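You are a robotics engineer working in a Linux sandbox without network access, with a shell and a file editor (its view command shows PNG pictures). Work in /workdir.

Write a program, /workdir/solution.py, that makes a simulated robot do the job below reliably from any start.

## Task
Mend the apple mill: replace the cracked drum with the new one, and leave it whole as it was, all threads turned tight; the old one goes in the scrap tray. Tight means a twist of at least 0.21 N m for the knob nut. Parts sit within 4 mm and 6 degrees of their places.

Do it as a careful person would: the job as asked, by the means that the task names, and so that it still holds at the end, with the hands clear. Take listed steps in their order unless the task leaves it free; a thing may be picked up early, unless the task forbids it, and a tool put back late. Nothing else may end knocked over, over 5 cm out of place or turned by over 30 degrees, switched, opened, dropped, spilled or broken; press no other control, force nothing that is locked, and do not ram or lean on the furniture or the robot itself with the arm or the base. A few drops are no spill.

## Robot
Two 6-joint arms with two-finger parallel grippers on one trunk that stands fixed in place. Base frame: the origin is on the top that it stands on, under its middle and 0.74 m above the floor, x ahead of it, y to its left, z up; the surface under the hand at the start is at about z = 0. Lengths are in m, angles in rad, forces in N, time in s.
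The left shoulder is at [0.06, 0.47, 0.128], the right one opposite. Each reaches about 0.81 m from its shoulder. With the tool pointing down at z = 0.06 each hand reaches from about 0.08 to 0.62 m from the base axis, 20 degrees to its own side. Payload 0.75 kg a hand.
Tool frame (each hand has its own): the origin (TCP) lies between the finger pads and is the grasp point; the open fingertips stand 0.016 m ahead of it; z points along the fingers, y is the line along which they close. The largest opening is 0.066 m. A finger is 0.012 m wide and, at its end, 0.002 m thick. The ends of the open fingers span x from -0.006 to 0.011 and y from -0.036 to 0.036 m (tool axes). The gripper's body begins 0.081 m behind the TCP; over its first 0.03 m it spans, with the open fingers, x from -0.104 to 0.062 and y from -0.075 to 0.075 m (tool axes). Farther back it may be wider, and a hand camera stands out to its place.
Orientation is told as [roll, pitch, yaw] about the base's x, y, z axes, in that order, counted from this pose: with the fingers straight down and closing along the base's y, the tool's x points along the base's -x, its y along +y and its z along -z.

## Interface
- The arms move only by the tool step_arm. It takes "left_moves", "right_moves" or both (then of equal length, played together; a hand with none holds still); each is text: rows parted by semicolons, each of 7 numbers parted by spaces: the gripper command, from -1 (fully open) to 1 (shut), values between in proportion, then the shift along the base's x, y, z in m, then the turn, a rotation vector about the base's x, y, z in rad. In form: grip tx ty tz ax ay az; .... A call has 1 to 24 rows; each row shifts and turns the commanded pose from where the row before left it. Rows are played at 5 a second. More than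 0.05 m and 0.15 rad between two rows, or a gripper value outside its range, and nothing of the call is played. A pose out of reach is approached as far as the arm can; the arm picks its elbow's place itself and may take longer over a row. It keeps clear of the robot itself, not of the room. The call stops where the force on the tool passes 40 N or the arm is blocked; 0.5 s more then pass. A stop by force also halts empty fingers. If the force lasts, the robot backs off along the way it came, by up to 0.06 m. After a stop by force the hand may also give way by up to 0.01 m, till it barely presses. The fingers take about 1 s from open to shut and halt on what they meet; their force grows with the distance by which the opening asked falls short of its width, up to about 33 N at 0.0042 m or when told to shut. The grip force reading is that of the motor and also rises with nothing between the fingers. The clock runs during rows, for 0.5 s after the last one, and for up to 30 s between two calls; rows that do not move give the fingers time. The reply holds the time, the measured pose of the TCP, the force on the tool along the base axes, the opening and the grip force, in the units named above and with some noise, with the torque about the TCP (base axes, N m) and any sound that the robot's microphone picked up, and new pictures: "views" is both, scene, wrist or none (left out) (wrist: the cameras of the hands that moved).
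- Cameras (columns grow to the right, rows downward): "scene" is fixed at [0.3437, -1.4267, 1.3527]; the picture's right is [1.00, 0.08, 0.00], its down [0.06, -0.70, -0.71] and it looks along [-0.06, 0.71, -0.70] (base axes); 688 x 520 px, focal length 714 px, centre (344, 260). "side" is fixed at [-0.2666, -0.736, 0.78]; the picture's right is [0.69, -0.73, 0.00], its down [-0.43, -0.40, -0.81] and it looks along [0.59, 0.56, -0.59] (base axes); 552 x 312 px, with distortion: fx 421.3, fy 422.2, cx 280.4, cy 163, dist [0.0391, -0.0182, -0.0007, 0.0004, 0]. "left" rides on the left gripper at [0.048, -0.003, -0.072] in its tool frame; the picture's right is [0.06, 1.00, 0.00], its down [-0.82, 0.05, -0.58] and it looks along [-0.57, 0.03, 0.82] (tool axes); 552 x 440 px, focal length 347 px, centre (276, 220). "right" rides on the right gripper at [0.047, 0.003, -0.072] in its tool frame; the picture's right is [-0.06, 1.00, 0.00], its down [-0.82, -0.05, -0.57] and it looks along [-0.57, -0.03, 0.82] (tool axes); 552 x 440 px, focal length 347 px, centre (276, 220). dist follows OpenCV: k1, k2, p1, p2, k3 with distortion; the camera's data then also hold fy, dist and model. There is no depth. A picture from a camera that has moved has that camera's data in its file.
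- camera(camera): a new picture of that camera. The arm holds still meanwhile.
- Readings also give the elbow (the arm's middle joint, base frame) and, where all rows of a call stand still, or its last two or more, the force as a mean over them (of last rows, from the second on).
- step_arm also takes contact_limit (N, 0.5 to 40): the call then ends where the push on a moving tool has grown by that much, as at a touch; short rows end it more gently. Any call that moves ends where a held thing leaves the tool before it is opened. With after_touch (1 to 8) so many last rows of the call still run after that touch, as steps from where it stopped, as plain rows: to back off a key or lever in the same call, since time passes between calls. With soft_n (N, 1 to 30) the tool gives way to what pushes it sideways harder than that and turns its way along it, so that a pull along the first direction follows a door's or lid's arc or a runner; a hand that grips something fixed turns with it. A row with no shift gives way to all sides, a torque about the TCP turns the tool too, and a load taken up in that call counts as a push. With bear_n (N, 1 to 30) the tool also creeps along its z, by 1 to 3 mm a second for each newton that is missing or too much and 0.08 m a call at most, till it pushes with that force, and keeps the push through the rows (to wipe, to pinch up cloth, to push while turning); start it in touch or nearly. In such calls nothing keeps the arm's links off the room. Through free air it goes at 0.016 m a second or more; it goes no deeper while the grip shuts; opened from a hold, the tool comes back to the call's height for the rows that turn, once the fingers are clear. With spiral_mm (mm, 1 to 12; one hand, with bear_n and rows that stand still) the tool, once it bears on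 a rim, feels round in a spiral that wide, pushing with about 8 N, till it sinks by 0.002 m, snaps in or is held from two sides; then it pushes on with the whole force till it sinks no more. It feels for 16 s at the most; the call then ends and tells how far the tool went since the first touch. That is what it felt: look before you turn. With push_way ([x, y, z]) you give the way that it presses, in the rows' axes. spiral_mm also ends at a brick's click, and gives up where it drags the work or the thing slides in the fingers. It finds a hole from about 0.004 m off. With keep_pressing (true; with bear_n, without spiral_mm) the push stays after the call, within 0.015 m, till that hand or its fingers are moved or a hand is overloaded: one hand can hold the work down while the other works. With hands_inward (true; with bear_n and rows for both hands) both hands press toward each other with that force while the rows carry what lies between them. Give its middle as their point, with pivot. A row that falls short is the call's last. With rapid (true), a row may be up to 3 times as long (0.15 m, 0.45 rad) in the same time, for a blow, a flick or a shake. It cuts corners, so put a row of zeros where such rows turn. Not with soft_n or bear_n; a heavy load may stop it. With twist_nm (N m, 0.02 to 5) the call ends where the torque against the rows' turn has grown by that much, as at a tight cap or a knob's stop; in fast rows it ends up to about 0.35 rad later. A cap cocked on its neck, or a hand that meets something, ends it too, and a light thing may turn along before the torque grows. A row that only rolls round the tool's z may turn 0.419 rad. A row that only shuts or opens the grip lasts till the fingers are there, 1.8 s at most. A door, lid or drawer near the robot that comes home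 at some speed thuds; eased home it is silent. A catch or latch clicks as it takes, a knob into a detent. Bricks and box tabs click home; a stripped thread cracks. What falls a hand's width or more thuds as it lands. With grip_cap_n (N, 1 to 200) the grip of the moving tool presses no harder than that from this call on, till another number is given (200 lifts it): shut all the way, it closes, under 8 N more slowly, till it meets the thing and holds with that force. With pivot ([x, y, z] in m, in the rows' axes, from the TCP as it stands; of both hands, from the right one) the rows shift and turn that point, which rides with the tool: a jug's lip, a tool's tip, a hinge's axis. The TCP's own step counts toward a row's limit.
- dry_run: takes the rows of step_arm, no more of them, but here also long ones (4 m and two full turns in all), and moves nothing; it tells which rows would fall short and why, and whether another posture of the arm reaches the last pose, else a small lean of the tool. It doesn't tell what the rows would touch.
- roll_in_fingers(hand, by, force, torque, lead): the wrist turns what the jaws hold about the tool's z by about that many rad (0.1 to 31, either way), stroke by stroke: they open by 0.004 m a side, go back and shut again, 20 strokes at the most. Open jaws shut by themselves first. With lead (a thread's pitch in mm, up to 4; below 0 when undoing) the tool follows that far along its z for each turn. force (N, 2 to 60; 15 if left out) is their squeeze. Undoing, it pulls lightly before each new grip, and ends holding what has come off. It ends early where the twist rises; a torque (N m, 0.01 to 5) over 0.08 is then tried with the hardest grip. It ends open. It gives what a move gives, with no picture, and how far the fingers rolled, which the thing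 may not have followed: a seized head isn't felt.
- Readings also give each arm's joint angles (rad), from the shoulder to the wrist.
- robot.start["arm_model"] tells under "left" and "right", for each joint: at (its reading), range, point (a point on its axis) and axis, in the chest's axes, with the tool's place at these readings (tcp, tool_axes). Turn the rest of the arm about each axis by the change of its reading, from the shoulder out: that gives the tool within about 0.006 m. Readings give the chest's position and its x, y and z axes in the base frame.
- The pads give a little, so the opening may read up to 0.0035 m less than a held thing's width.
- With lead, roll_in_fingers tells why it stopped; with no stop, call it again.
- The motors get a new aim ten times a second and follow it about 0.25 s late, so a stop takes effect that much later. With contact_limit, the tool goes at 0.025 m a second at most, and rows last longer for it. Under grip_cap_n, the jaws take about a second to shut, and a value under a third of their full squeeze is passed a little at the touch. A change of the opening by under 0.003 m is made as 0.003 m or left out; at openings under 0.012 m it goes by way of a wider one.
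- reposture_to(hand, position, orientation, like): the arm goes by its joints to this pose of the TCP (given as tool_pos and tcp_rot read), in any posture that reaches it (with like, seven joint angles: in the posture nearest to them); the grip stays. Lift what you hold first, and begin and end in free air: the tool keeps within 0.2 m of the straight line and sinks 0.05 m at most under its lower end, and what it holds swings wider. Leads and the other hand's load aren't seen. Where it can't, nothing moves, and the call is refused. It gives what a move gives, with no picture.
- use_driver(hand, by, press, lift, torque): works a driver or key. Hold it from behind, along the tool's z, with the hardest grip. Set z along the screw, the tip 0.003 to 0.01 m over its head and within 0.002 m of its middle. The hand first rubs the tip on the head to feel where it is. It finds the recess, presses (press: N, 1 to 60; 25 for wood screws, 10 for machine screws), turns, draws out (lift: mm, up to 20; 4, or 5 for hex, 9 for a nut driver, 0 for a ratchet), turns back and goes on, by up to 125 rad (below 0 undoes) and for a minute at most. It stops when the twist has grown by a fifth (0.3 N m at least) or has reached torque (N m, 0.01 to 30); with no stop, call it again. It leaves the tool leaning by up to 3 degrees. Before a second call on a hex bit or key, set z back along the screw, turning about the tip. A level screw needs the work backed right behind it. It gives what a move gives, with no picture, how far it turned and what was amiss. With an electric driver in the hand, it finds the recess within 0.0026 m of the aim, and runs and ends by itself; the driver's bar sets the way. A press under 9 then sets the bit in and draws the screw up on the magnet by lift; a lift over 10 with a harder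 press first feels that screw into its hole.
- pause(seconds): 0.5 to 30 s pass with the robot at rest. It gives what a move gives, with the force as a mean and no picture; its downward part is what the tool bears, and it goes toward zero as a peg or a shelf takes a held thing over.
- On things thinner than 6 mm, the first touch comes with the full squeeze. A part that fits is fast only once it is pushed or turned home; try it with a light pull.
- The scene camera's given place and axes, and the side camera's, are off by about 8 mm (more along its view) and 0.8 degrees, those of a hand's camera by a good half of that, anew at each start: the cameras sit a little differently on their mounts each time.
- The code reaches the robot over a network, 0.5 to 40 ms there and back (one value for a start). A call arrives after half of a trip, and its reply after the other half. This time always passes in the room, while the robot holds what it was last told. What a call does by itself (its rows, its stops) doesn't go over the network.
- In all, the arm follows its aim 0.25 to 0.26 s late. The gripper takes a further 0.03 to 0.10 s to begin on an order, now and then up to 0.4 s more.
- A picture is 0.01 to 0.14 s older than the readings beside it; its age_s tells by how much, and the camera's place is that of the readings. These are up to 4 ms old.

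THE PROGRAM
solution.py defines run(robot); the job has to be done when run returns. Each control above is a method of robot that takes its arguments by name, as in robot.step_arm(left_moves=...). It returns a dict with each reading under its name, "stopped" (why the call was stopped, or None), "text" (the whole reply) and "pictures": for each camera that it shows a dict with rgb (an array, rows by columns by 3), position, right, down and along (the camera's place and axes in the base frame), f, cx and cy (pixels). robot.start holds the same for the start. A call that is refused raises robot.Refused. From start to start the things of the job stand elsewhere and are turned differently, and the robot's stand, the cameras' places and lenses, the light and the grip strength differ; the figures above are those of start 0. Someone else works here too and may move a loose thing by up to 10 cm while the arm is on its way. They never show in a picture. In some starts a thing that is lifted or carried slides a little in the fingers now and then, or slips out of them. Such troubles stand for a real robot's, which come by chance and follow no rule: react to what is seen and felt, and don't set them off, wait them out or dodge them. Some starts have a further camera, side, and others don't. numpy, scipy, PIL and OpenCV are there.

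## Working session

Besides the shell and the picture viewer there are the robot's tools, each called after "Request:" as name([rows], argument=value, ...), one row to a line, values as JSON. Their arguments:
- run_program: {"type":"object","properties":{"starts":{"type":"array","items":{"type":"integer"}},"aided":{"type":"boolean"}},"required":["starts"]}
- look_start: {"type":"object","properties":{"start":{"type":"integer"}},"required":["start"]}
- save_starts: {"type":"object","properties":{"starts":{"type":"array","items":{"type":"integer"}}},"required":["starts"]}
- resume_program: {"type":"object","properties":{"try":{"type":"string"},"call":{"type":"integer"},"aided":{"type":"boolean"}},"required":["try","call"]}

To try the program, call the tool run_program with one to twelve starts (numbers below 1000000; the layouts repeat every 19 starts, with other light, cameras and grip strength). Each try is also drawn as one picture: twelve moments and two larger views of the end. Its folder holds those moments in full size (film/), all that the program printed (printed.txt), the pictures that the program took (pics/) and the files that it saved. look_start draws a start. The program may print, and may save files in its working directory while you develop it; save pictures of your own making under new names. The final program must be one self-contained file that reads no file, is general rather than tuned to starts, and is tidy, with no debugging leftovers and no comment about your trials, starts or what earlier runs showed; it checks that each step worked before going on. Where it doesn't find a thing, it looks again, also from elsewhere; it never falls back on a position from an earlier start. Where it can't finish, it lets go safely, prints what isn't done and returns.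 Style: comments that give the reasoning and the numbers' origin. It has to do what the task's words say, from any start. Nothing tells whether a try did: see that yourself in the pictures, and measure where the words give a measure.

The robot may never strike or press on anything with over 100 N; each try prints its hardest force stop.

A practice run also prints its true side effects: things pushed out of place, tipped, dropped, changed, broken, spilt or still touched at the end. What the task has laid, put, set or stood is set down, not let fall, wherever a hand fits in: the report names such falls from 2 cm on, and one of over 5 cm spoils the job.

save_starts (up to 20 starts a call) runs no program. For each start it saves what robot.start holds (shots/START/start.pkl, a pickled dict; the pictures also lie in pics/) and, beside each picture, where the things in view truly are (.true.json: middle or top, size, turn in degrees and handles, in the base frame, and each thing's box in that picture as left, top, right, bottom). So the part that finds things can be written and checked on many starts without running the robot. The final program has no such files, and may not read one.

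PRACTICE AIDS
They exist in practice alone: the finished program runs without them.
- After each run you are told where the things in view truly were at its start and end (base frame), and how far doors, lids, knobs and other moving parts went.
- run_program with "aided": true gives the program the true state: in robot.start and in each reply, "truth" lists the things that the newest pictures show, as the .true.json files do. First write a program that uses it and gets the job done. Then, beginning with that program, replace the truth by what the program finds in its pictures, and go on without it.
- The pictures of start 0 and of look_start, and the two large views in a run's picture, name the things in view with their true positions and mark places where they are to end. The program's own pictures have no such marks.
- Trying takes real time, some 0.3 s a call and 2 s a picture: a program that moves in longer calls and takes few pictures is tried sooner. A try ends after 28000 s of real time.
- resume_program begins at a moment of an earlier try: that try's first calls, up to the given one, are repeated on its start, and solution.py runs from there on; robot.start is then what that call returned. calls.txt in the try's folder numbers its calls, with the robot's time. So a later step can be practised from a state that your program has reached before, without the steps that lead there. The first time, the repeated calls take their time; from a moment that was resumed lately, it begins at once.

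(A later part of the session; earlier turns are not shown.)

View /workdir/v/a.png

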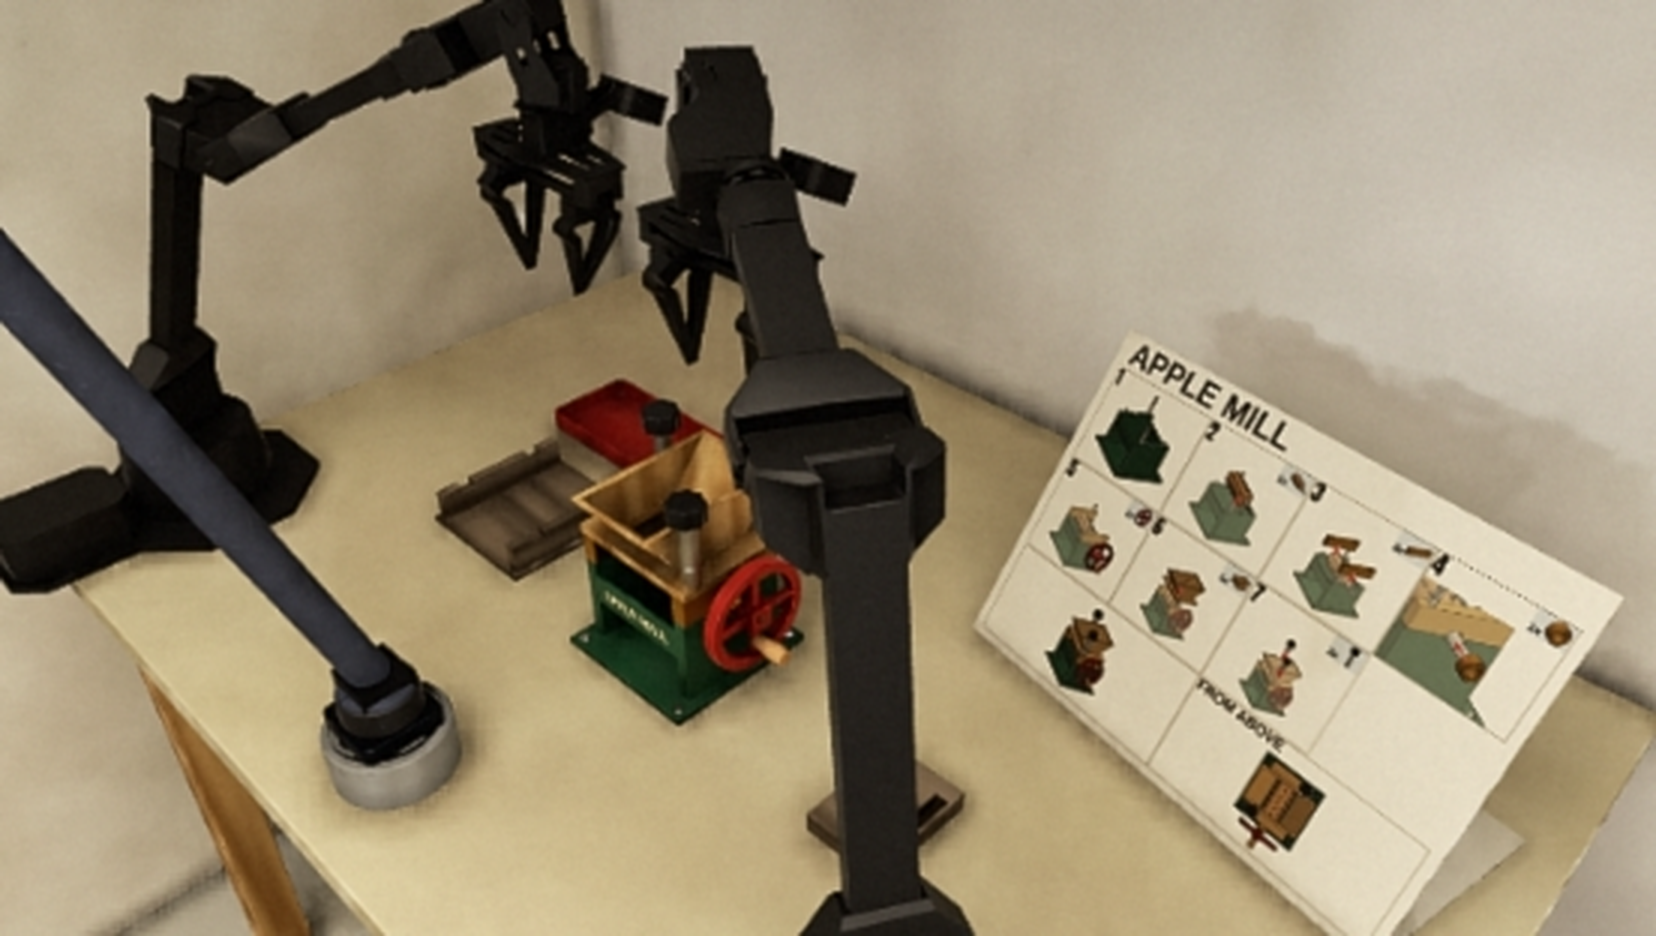

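View /workdir/v/b.png

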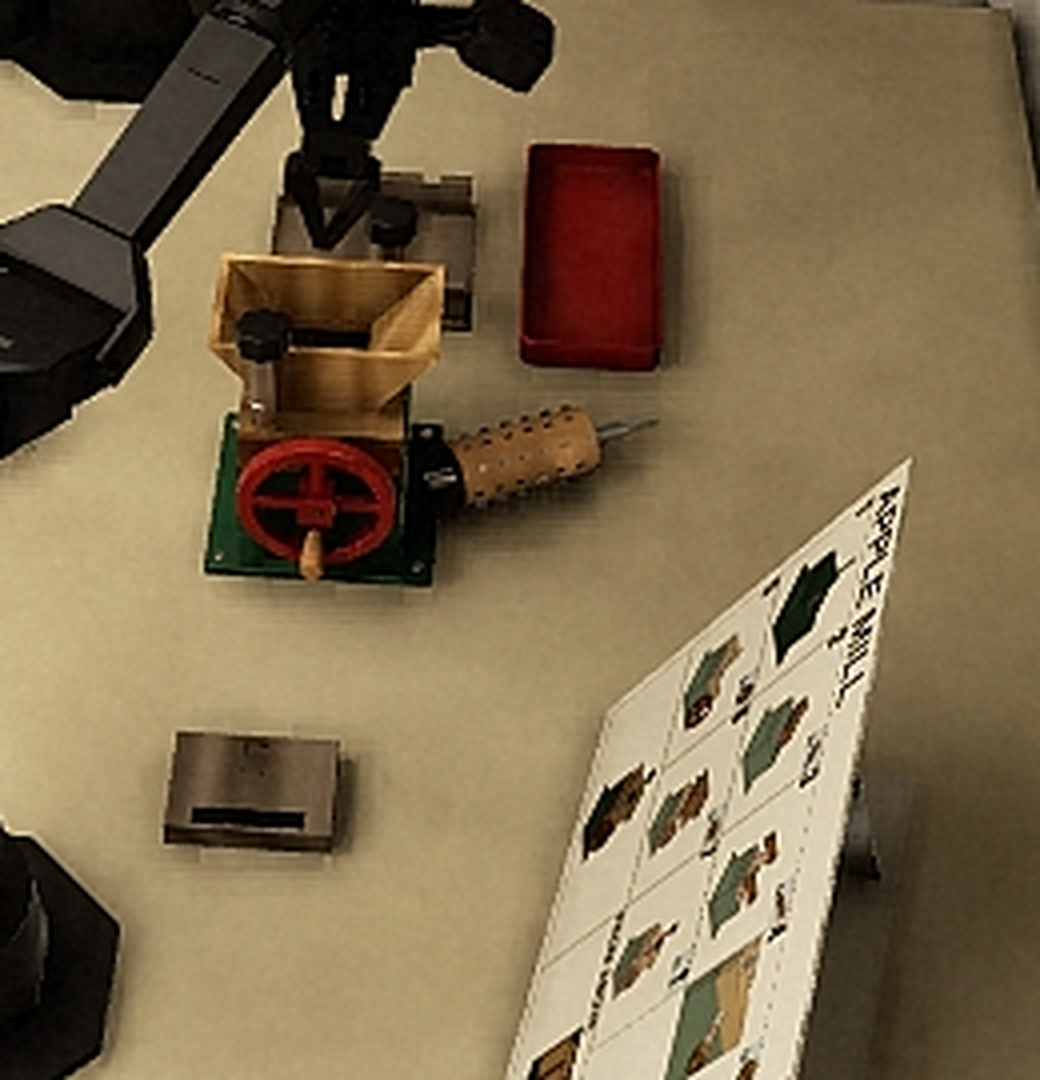

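```bash
cd /workdir; python3 -c "
from PIL import Image, ImageDraw
import os
W=Image.new('RGB',(5*400,4*400))
for s in range(19):
    im=Image.open(f'shots/{s}/pics/000_scene.png'); print(s,im.size,os.path.exists(f'shots/{s}/pics/000_side.png'))
    im=im.crop((160,70,560,470)); ImageDraw.Draw(im).text((5,5),str(s),fill=(255,0,0))
    W.paste(im,((s%5)*400,(s//5)*400))
W.save('v/a.png')
"
```

```text
0 (688, 520) True
1 (688, 520) True
2 (688, 520) True
3 (688, 520) True
4 (688, 520) True
5 (688, 520) True
6 (688, 520) True
7 (688, 520) True
8 (688, 520) True
9 (688, 520) True
10 (688, 520) True
11 (688, 520) True
12 (688, 520) True
13 (688, 520) True
14 (688, 520) True
15 (688, 520) True
16 (688, 520) True
17 (688, 520) True
18 (688, 520) True
```

View /workdir/v/a.png

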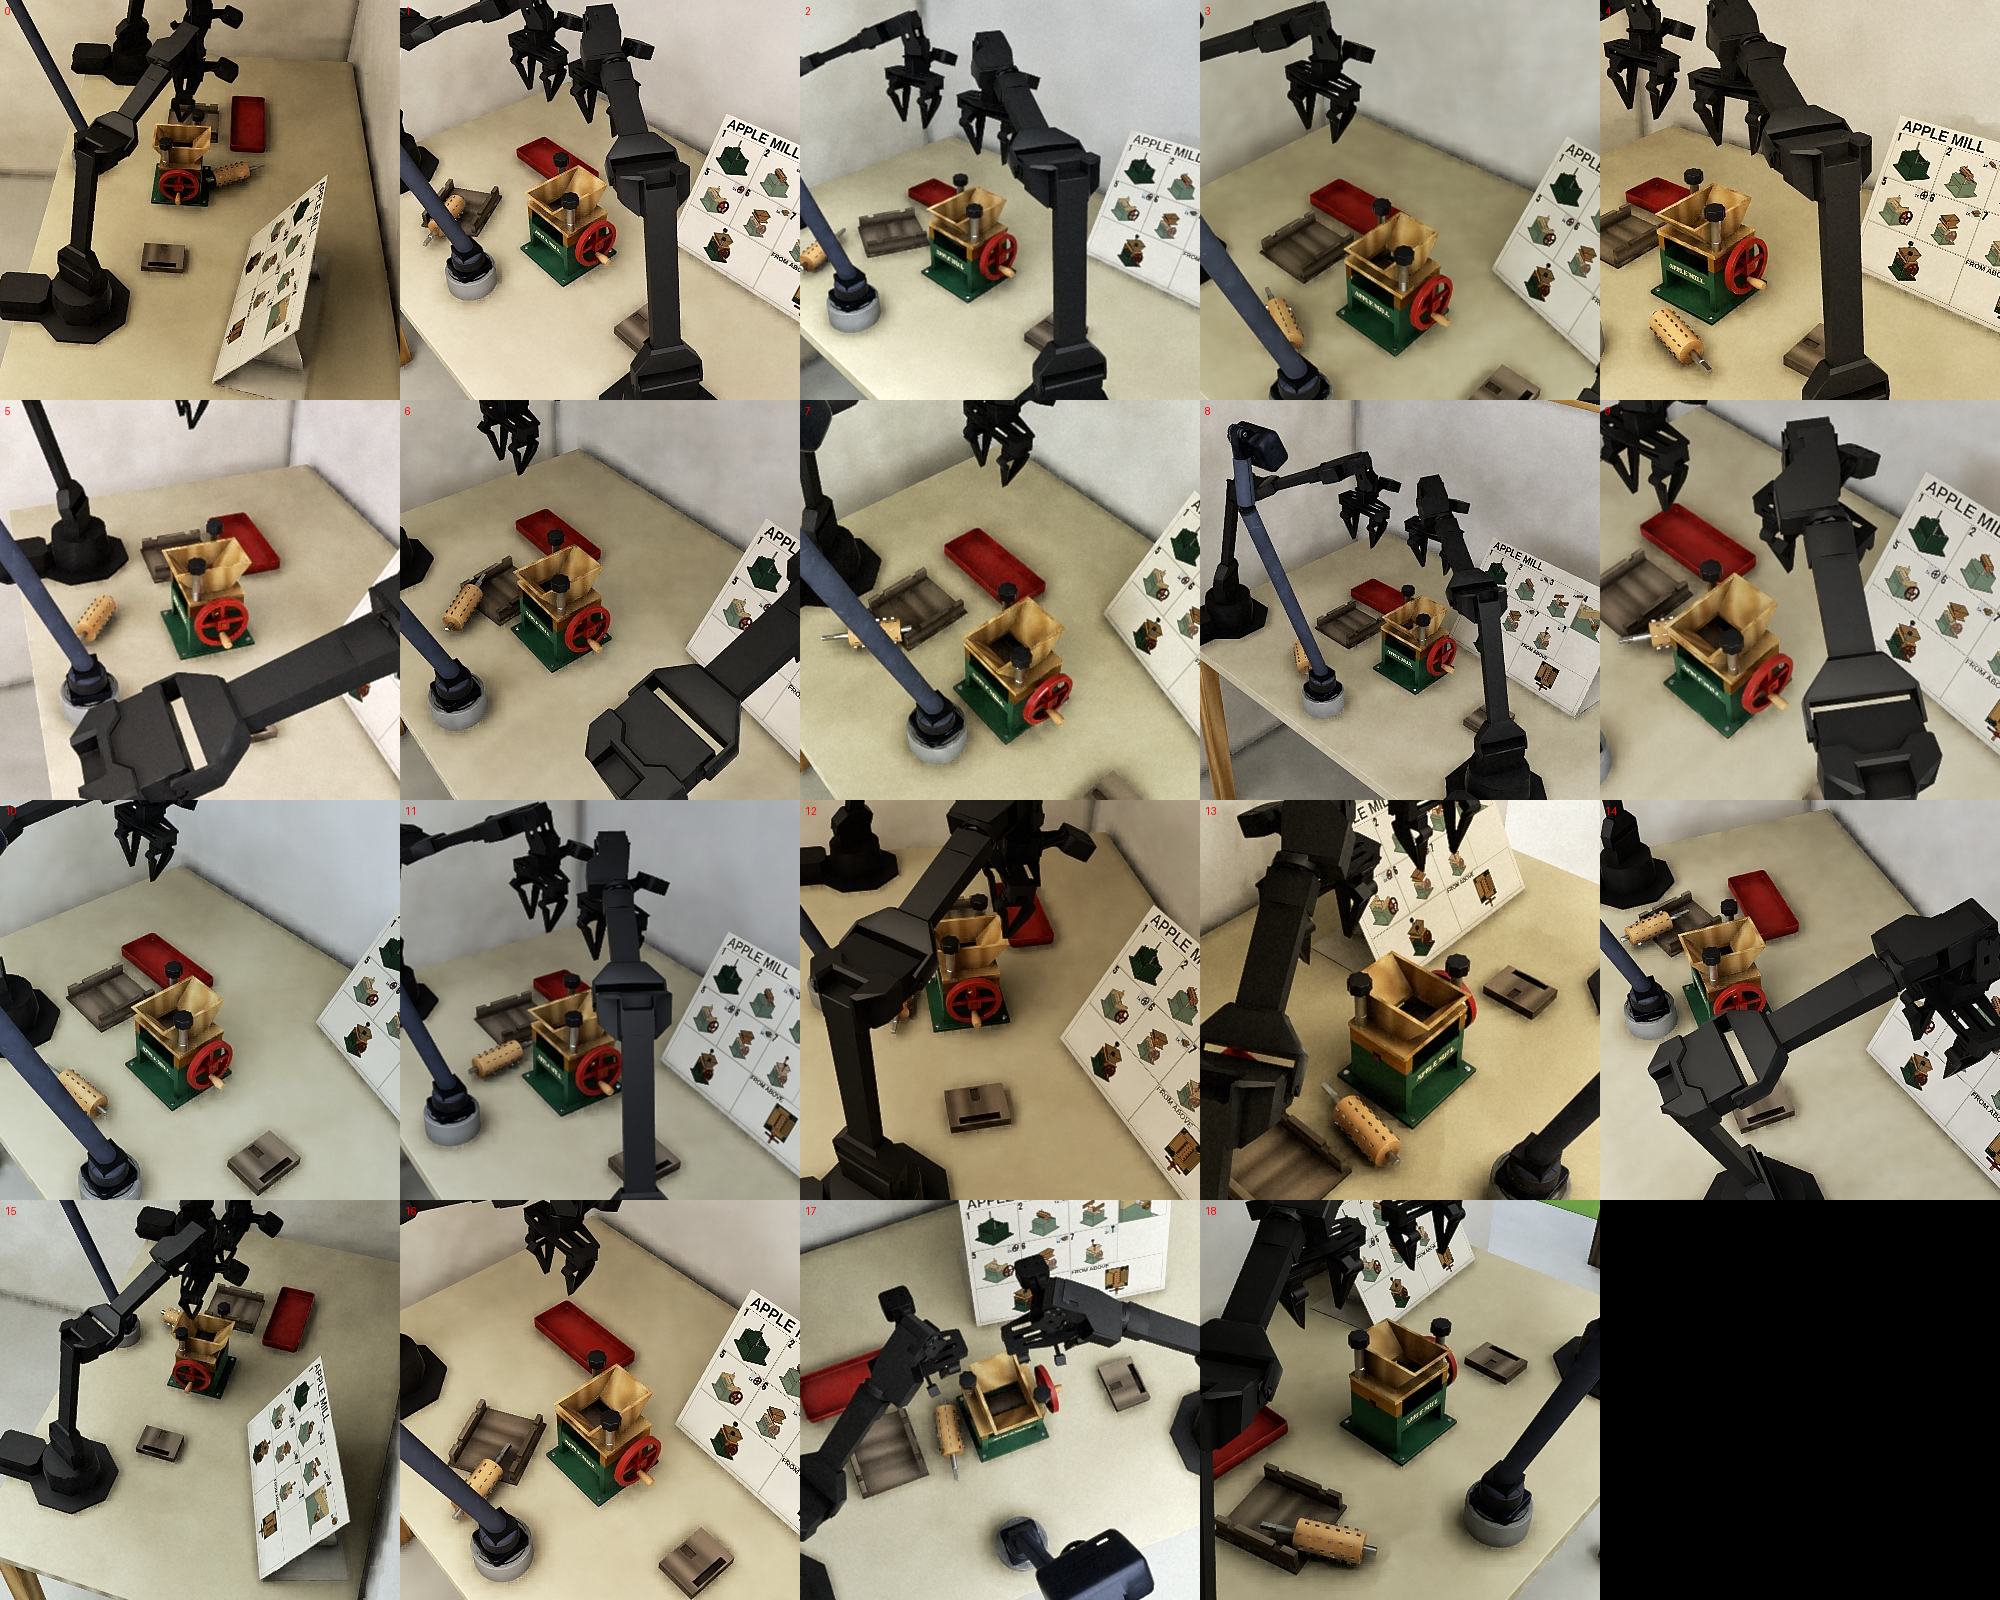

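```bash
cd /workdir; cat > solution.py <<'EOF'
import numpy as np, pickle, time, os
from scipy.spatial.transform import Rotation as Rot
R0=np.diag([-1.,1,-1])
def rot_of(rpy): return Rot.from_euler('xyz',rpy).as_matrix()@R0
def rpy_of(R): return Rot.from_matrix(R@R0).as_euler('xyz')
def run(robot):
    print(os.getcwd(), [a for a in dir(robot) if not a.startswith('_')])
    st={'r':robot.start}
    log=[]
    def pose(h): r=st['r']; return np.array(r[h+'_tool_pos']), rot_of(r[h+'_tcp_rot'])
    def step(h,rows,**k):
        r=robot.step_arm(**{h+'_moves':';'.join(' '.join('%.5f'%v for v in row) for row in rows)},**k)
        st['r']=r; return r
    def go(h,p,R,g=-1):
        p0,Rc=pose(h)
        d=np.array(p)-p0; w=Rot.from_matrix(R@Rc.T).as_rotvec()
        n=int(max(1,np.ceil(max(np.linalg.norm(d)/0.03,np.linalg.norm(w)/0.12))))
        rows=[[g,*(d/n),*(w/n)]]*n
        for i in range(0,n,24): r=step(h,rows[i:i+24])
        p1,R1=pose(h)
        print(h,'go',np.round(p,3),'err mm',np.round((p1-p)*1000,1),'deg',np.round(np.degrees(Rot.from_matrix(R1@R.T).as_rotvec()),2),r['stopped'],r[h+'_ft_force'],r[h+'_joint angles'],'t',r['t'])
        return r
    def pic(h,name):
        r=robot.camera(camera=h); log.append((name,h,dict(r),dict(st['r'])))
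        return r
    def E(r,p,y): return rot_of(np.radians([r,p,y]))
    r=step('right',[[-1,0,0,0,0,0,0]]); print(r['text'])
    r=step('right',[[-1,0,0,0,0,0,0]]); print(r['right_tool_pos'])
    r=step('right',[[-1,0,0,0,0,0,0]]); print(r['right_tool_pos'])
    go('left',[0.25,0.3,0.33],E(0,0,0))
    r=pic('right','a'); print(r.keys(), r['text'])
    go('right',[0.25,-0.25,0.30],E(0,-15,0)); pic('right','leaf0')
    go('right',[0.36,-0.33,0.22],E(0,-25,0)); pic('right','leaf1')
    go('right',[0.36,-0.20,0.22],E(0,-25,0)); pic('right','leaf2')
    go('right',[0.38,-0.40,0.25],E(0,-25,0)); pic('right','leaf3')
    go('right',[0.16,-0.32,0.12],E(0,0,0)); pic('right','block')
    go('right',[0.22,-0.32,0.07],E(0,0,0)); pic('right','block')
    go('right',[0.23,-0.36,0.07],E(0,0,90)); pic('right','block')
    go('right',[0.255,-0.26,0.17],E(0,0,90)); pic('right','wheel')
    go('right',[0.255,-0.24,0.12],E(0,-30,90)); pic('right','wheel')
    go('right',[0.255,-0.26,0.2],E(0,0,90))
    go('right',[0.255,-0.16,0.26],E(0,0,90)); pic('right','top')
    go('right',[0.20,-0.06,0.26],E(0,0,0)); pic('right','top')
    go('right',[0.255,-0.06,0.27],E(0,25,0)); pic('right','top')
    go('right',[0.16,-0.15,0.26],E(0,0,0));
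    go('right',[0.16,-0.15,0.16],E(0,0,0)); pic('right','ring')
    go('right',[0.16,-0.15,0.30],E(0,0,0));
    go('right',[0.25,-0.3,0.33],E(0,0,0))
    go('left',[0.255,0.08,0.26],E(0,0,-90)); pic('left','back')
    go('left',[0.255,0.09,0.15],E(0,-10,-90)); pic('left','back')
    go('left',[0.2,0.19,0.15],E(0,0,0)); pic('left','stand')
    go('left',[0.04,0.144,0.10],E(0,0,0)); pic('left','drum')
    go('left',[0.07,0.144,0.08],E(0,0,-34)); pic('left','drum')
    pickle.dump(log,open('log.pkl','wb'))
EOF
```

```text
(no output)
```

Request:
run_program(starts=[8], aided=true)

```text
start 8: the program ran to its end; ended at 45 s after 45 calls; force stops 0; side effects: none; picture: runs/002_start8/film.png
truly, at the start (base frame, m): new drum middle [0.064, 0.144, 0.024], turned -124.0 degrees; spacer ring middle [0.255, -0.133, 0.089], turned 90.0 degrees; handwheel middle [0.255, -0.164, 0.09], turned 90.0 degrees; bearing cap middle [0.255, -0.002, 0.104], turned -90.0 degrees; bearing cap middle [0.255, -0.118, 0.104], turned -90.0 degrees; wooden hopper middle [0.255, -0.06, 0.146], turned -90.0 degrees; knob nut middle [0.291, -0.002, 0.166], turned -90.0 degrees; knob nut middle [0.219, -0.118, 0.166], turned -90.0 degrees; cracked drum middle [0.255, -0.077, 0.09], turned -90.0 degrees; scrap tray inside top [0.43, 0.2, 0.004], turned -90.0 degrees; drum stand middle [0.27, 0.19, 0.018], turned -90.0 degrees; leaflet middle [0.495, -0.257, 0.133], turned -95.0 degrees; scrap tray middle [0.43, 0.2, 0.013], turned -90.0 degrees; slotted block middle [0.23, -0.322, 0.009], turned -90.0 degrees
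truly, at the end (base frame, m): new drum middle [0.064, 0.144, 0.024], turned -124.0 degrees; handwheel middle [0.255, -0.164, 0.09], turned 90.0 degrees; bearing cap middle [0.255, -0.002, 0.104], turned -90.0 degrees; bearing cap middle [0.255, -0.118, 0.104], turned -90.0 degrees; wooden hopper middle [0.255, -0.06, 0.146], turned -90.0 degrees; knob nut middle [0.291, -0.002, 0.166], turned -90.0 degrees; knob nut middle [0.219, -0.118, 0.166], turned -90.0 degrees; cracked drum middle [0.255, -0.077, 0.09], turned -90.0 degrees; scrap tray inside top [0.43, 0.2, 0.004], turned -90.0 degrees; drum stand middle [0.27, 0.19, 0.018], turned -90.0 degrees; slotted block middle [0.23, -0.322, 0.009], turned -90.0 degrees; leaflet middle [0.495, -0.257, 0.133], turned -95.0 degrees; scrap tray middle [0.43, 0.2, 0.013], turned -90.0 degrees
 1.007, 0.761] t 14.1
right go [ 0.23 -0.36  0.07] err mm [ 1.3  2.5 -1.7] deg [-0.12  1.32  0.18] None [4.4, 2.7, -1.3] [0.571, -0.337, 0.0, 2.482, 0.012, 1.018, -1.012] t 17.4
right go [ 0.255 -0.26   0.17 ] err mm [-1.4 -3.3 -2.9] deg [-0.11  0.23 -0.1 ] None [-4.4, -3.9, -2.7] [0.817, -0.223, 0.0, 2.019, 0.002, 1.351, -0.752] t 19.0
right go [ 0.255 -0.24   0.12 ] err mm [1.2 1.5 0.4] deg [-0.72  0.1   0.18] None [5.6, 4.2, 0.3] [0.597, -0.29, 0.0, 2.337, 0.559, 0.873, -1.293] t 20.5
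right go [ 0.255 -0.26   0.2  ] err mm [-1.1  0.   0.3] deg [ 1.09 -0.29  0.01] None [-2.9, -4.7, -2.5] [0.819, -0.248, 0.0, 1.93, 0.009, 1.442, -0.754] t 22.0
right go [ 0.255 -0.16   0.26 ] err mm [ 1.7 -1.4 -1.5] deg [-0.52 -0.29 -0.1 ] None [-3.3, -5.4, -4.7] [1.009, 0.03, 0.0, 1.433, -0.009, 1.682, -0.564] t 23.3
right go [ 0.2  -0.06  0.26] err mm [2.4 1.  0.7] deg [-1.2  -0.23  0.28] None [-2.5, -8.3, -4.0] [1.241, 0.3, 0.0, 1.059, -0.009, 1.801, 1.232] t 26.7
right go [ 0.255 -0.06   0.27 ] err mm [ 0.9  1.7 -1.7] deg [-0.37 -0.42 -0.81] None [-7.1, -11.0, -6.1] [0.976, 0.592, 0.0, 0.618, 0.422, 2.142, 1.183] t 28.0
right go [ 0.16 -0.15  0.26] err mm [-0.8  2.7 -0.8] deg [-0.41  0.91  0.69] None [2.8, 6.7, 3.6] [1.265, -0.061, 0.0, 1.539, 0.014, 1.676, 1.253] t 29.5
right go [ 0.16 -0.15  0.16] err mm [-1.1 -4.1  5.2] deg [ 0.29 -0.69  0.12] None [1.5, 2.3, 1.9] [1.272, -0.075, 0.0, 1.871, -0.009, 1.339, 1.272] t 30.8
right go [ 0.16 -0.15  0.3 ] err mm [-1.3 -0.3 -3.2] deg [ 0.11 -0.23  0.  ] None [-1.1, -5.9, -4.7] [1.272, -0.061, 0.0, 1.41, -0.002, 1.789, 1.271] t 32.3
right go [ 0.25 -0.3   0.33] err mm [3.3 4.4 0. ] deg [-0.11  0.92 -0.17] None [3.4, 2.4, 1.4] [0.726, -0.265, 0.0, 1.508, 0.01, 1.911, 0.733] t 34.0
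left go [0.255 0.08  0.26 ] err mm [ 0.2  2.3 -3.4] deg [0.17 1.09 0.1 ] None [-4.0, 9.1, -5.1] [1.096, 0.286, 0.0, 1.093, 0.016, 1.775, -0.471] t 37.4
left go [0.255 0.09  0.15 ] err mm [-1.   0.3 -4.6] deg [1.12 0.57 0.01] None [5.1, -7.8, 0.1] [1.059, 0.168, 0.0, 1.642, 0.089, 1.203, -0.539] t 38.7
left go [0.2  0.19 0.15] err mm [ 0.9 -2.2  4.4] deg [ 1.77 -1.44 -0.26] None [4.5, -5.5, 0.0] [1.131, -0.099, 0.0, 1.934, -0.037, 1.325, 1.134] t 42.0
left go [0.04  0.144 0.1  ] err mm [0.3 3.5 4.5] deg [-0.29 -0.63 -0.12] None [-0.6, 1.3, 2.1] [1.637, -0.033, 0.0, 2.035, -0.01, 1.134, 1.639] t 43.7
left go [0.07  0.144 0.08 ] err mm [-1.3 -2.   1.1] deg [-0.11  0.56  0.03] None [0.4, -1.1, 3.2] [1.538, 0.021, 0.0, 2.058, 0.012, 1.063, 0.939] t 45.2
```

```bash
cd /workdir; ls runs/002_start8 runs/002_start8/pics | head -90 | tr '\n' ' '; cut -c1-400 runs/002_start8/printed.txt | head -60; head -8 runs/002_start8/calls.txt | cut -c1-250
```

```text
runs/002_start8: calls.txt film film.png log.pkl pics printed.txt solution.py  runs/002_start8/pics: 000_left.json 000_left.png 000_right.json 000_right.png 000_scene.json 000_scene.png 000_side.json 000_side.png 005_right.json 005_right.png 008_right.json 008_right.png 010_right.json 010_right.png 012_right.json 012_right.png 015_right.json 015_right.png 017_right.json 017_right.png 019_right.json 019_right.png 022_right.json 022_right.png 024_right.json 024_right.png 026_right.json 026_right.png 030_right.json 030_right.png 032_right.json 032_right.png 034_right.json 034_right.png 038_right.json 038_right.png 043_left.json 043_left.png 045_left.json 045_left.png 047_left.json 047_left.png 050_left.json 050_left.png 052_left.json 052_left.png /workdir/runs/002_start8 ['Refused', 'start']
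t: 0.8
left_tool_pos: [0.2594, 0.1263, 0.3155]
left_tcp_rot: [0.01, 0.009, -0.005]
left_ft_force: [-2.8, 3.9, -3.8]
left_mean force: [-1.6, 2.57, -2.79]
left_wrist_torque: [-0.07, -0.07, 0.01]
left_opening: 0.0661
left_finger_force: 0.0
left_joint angles: [1.044, 0.206, 0.0, 1.005, 0.003, 1.944, 1.04]
left_elbow: [0.1199, 0.367, 0.41]
right_tool_pos: [0.2725, -0.0934, 0.315]
right_tcp_rot: [-0.011, 0.01, 0.007]
right_ft_force: [-2.3, -1.1, -3.2]
right_mean force: [-1.17, -1.87, -1.56]
right_wrist_torque: [0.08, -0.14, -0.02]
right_opening: 0.0661
right_finger_force: 0.0
right_joint angles: [1.054, 0.37, 0.0, 0.757, 0.005, 2.028, 1.049]
right_elbow: [0.141, -0.3268, 0.386]
right joints allow a turn about the tool's z of: [1.92, -4.014]
chest position: [-0.0002, -0.0002, 0.1279]
chest axes: [[1.0, 0.0, 0.0], [0.0, 1.0, 0.0], [0.0, 0.0, 1.0]]
[0.2725, -0.0934, 0.3151]
[0.2725, -0.0934, 0.3151]
left go [0.25 0.3  0.33] err mm [ 1.5 -1.8  3.5] deg [-0.11 -0.23  0.17] None [4.2, -3.4, 4.2] [0.731, -0.283, 0.0, 1.511, 0.0, 1.908, 0.735] t 3.9
dict_keys(['stopped', 'text', 'taken', 'truth', 'pictures']) taken
right go [ 0.25 -0.25  0.3 ] err mm [-0.9  1.1  2.8] deg [0.17 0.39 0.33] None [2.8, 4.5, 4.4] [1.009, -0.304, 0.0, 1.658, -0.213, 1.644, 0.972] t 5.6
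right go [ 0.36 -0.33  0.22] err mm [-2.4 -3.   3.7] deg [ 0.62 -0.5  -0.11] None [0.0, -0.4, 3.9] [0.569, -0.353, 0.0, 2.011, -0.253, 1.112, 0.644] t 7.3
right go [ 0.36 -0.2   0.22] err mm [ 0.7 -2.7 -4.6] deg [-0.26  0.08  0.17] None [-3.3, -5.2, -3.4] [0.89, -0.044, 0.0, 1.726, -0.36, 1.201, 0.972] t 8.8
right go [ 0.38 -0.4   0.25] err mm [ 2.6  3.  -0.6] deg [-0.    0.59  0.11] None [5.9, 1.5, 3.1] [0.295, -0.356, 0.0, 1.923, -0.131, 1.169, 0.321] t 10.7
right go [ 0.16 -0.32  0.12] err mm [ 0.2 -1.6  5. ] deg [-0.29 -1.2  -0.23] None [2.5, 2.6, 2.0] [1.0, -0.559, 0.0, 2.431, -0.019, 1.262, 1.009] t 13.0
right go [ 0.22 -0.32  0.07] err mm [-3.3 -1.3  0.3] deg [-0.06  0.23 -0.29] None [-2.7, -1.4, 0.9] [0.757, -0.312, 0.0, 2.454, 0.002, 1.007, 0.761] t 14.1
right go [ 0.23 -0.36  0.07] err mm [ 1.3  2.5 -1.7] deg [-0.12  1.32  0.18] None [4.4, 2.7, -1.3] [0.571, -0.337, 0.0, 2.482, 0.012, 1.018, -1.012] t 17.4
right go [ 0.255 -0.26   0.17 ] err mm [-1.4 -3.3 -2.9] deg [-0.11  0.23 -0.1 ] None [-4.4, -3.9, -2.7] [0.817, -0.223, 0.0, 2.019, 0.002, 1.351, -0.752] t 19.0
right go [ 0.255 -0.24   0.12 ] err mm [1.2 1.5 0.4] deg [-0.72  0.1   0.18] None [5.6, 4.2, 0.3] [0.597, -0.29, 0.0, 2.337, 0.559, 0.873, -1.293] t 20.5
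right go [ 0.255 -0.26   0.2  ] err mm [-1.1  0.   0.3] deg [ 1.09 -0.29  0.01] None [-2.9, -4.7, -2.5] [0.819, -0.248, 0.0, 1.93, 0.009, 1.442, -0.754] t 22.0
right go [ 0.255 -0.16   0.26 ] err mm [ 1.7 -1.4 -1.5] deg [-0.52 -0.29 -0.1 ] None [-3.3, -5.4, -4.7] [1.009, 0.03, 0.0, 1.433, -0.009, 1.682, -0.564] t 23.3
right go [ 0.2  -0.06  0.26] err mm [2.4 1.  0.7] deg [-1.2  -0.23  0.28] None [-2.5, -8.3, -4.0] [1.241, 0.3, 0.0, 1.059, -0.009, 1.801, 1.232] t 26.7
right go [ 0.255 -0.06   0.27 ] err mm [ 0.9  1.7 -1.7] deg [-0.37 -0.42 -0.81] None [-7.1, -11.0, -6.1] [0.976, 0.592, 0.0, 0.618, 0.422, 2.142, 1.183] t 28.0
right go [ 0.16 -0.15  0.26] err mm [-0.8  2.7 -0.8] deg [-0.41  0.91  0.69] None [2.8, 6.7, 3.6] [1.265, -0.061, 0.0, 1.539, 0.014, 1.676, 1.253] t 29.5
right go [ 0.16 -0.15  0.16] err mm [-1.1 -4.1  5.2] deg [ 0.29 -0.69  0.12] None [1.5, 2.3, 1.9] [1.272, -0.075, 0.0, 1.871, -0.009, 1.339, 1.272] t 30.8
right go [ 0.16 -0.15  0.3 ] err mm [-1.3 -0.3 -3.2] deg [ 0.11 -0.23  0.  ] None [-1.1, -5.9, -4.7] [1.272, -0.061, 0.0, 1.41, -0.002, 1.789, 1.271] t 32.3
right go [ 0.25 -0.3   0.33] err mm [3.3 4.4 0. ] deg [-0.11  0.92 -0.17] None [3.4, 2.4, 1.4] [0.726, -0.265, 0.0, 1.508, 0.01, 1.911, 0.733] t 34.0
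left go [0.255 0.08  0.26 ] err mm [ 0.2  2.3 -3.4] deg [0.17 1.09 0.1 ] None [-4.0, 9.1, -5.1] [1.096, 0.286, 0.0, 1.093, 0.016, 1.775, -0.471] t 37.4
left go [0.255 0.09  0.15 ] err mm [-1.   0.3 -4.6] deg [1.12 0.57 0.01] None [5.1, -7.8, 0.1] [1.059, 0.168, 0.0, 1.642, 0.089, 1.203, -0.539] t 38.7
left go [0.2  0.19 0.15] err mm [ 0.9 -2.2  4.4] deg [ 1.77 -1.44 -0.26] None [4.5, -5.5, 0.0] [1.131, -0.099, 0.0, 1.934, -0.037, 1.325, 1.134] t 42.0
left go [0.04  0.144 0.1  ] err mm [0.3 3.5 4.5] deg [-0.29 -0.63 -0.12] None [-0.6, 1.3, 2.1] [1.637, -0.033, 0.0, 2.035, -0.01, 1.134, 1.639] t 43.7
left go [0.07  0.144 0.08 ] err mm [-1.3 -2.   1.1] deg [-0.11  0.56  0.03] None [0.4, -1.1, 3.2] [1.538, 0.021, 0.0, 2.058, 0.012, 1.063, 0.939] t 45.2
1 0.8 s step_arm
2 1.4 s step_arm
3 2.1 s step_arm
4 3.9 s step_arm
5 3.9 s camera
6 5.6 s step_arm
7 5.6 s camera
8 7.3 s step_arm
```

```bash
cd /workdir; cat > mont.py <<'EOF'
import sys,glob
from PIL import Image, ImageDraw
def mont(files,out,cols=3,scale=1.0,crop=None,gamma=1.0):
    ims=[]
    for f in files:
        im=Image.open(f).convert('RGB') if isinstance(f,str) else Image.fromarray(f)
        if crop: im=im.crop(crop)
        if gamma!=1: im=im.point(lambda v:int(255*(v/255)**gamma))
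        im=im.resize((int(im.width*scale),int(im.height*scale)),Image.LANCZOS)
        if isinstance(f,str): ImageDraw.Draw(im).text((3,3),f.split('/')[-1],fill=(0,255,255))
        ims.append(im)
    w=max(i.width for i in ims);h=max(i.height for i in ims)
    cols=min(cols,len(ims))
    W=Image.new('RGB',(cols*w,((len(ims)+cols-1)//cols)*h))
    for k,i in enumerate(ims): W.paste(i,((k%cols)*w,(k//cols)*h))
    W.save(out)
if __name__=='__main__':
    # mont.py run out cols scale n1 n2 ...
    run=glob.glob(f'runs/{sys.argv[1]}*')[0]
    fs=[]
    for n in sys.argv[5:]: fs+=sorted(glob.glob(f'{run}/pics/{int(n):03d}_*.png')) if n.isdigit() else sorted(glob.glob(f'{run}/pics/{n}*.png'))
    mont(fs,f'v/{sys.argv[2]}.png',int(sys.argv[3]),float(sys.argv[4]),gamma=0.75)
EOF
python3 mont.py 002 a 2 1.6 8 10 12 15; python3 mont.py 002 b 3 1.2 17 19 22 24 26 30; python3 mont.py 002 c 3 1.2 32 34 38 43 45 47 50 52
```

```text
(no output)
```

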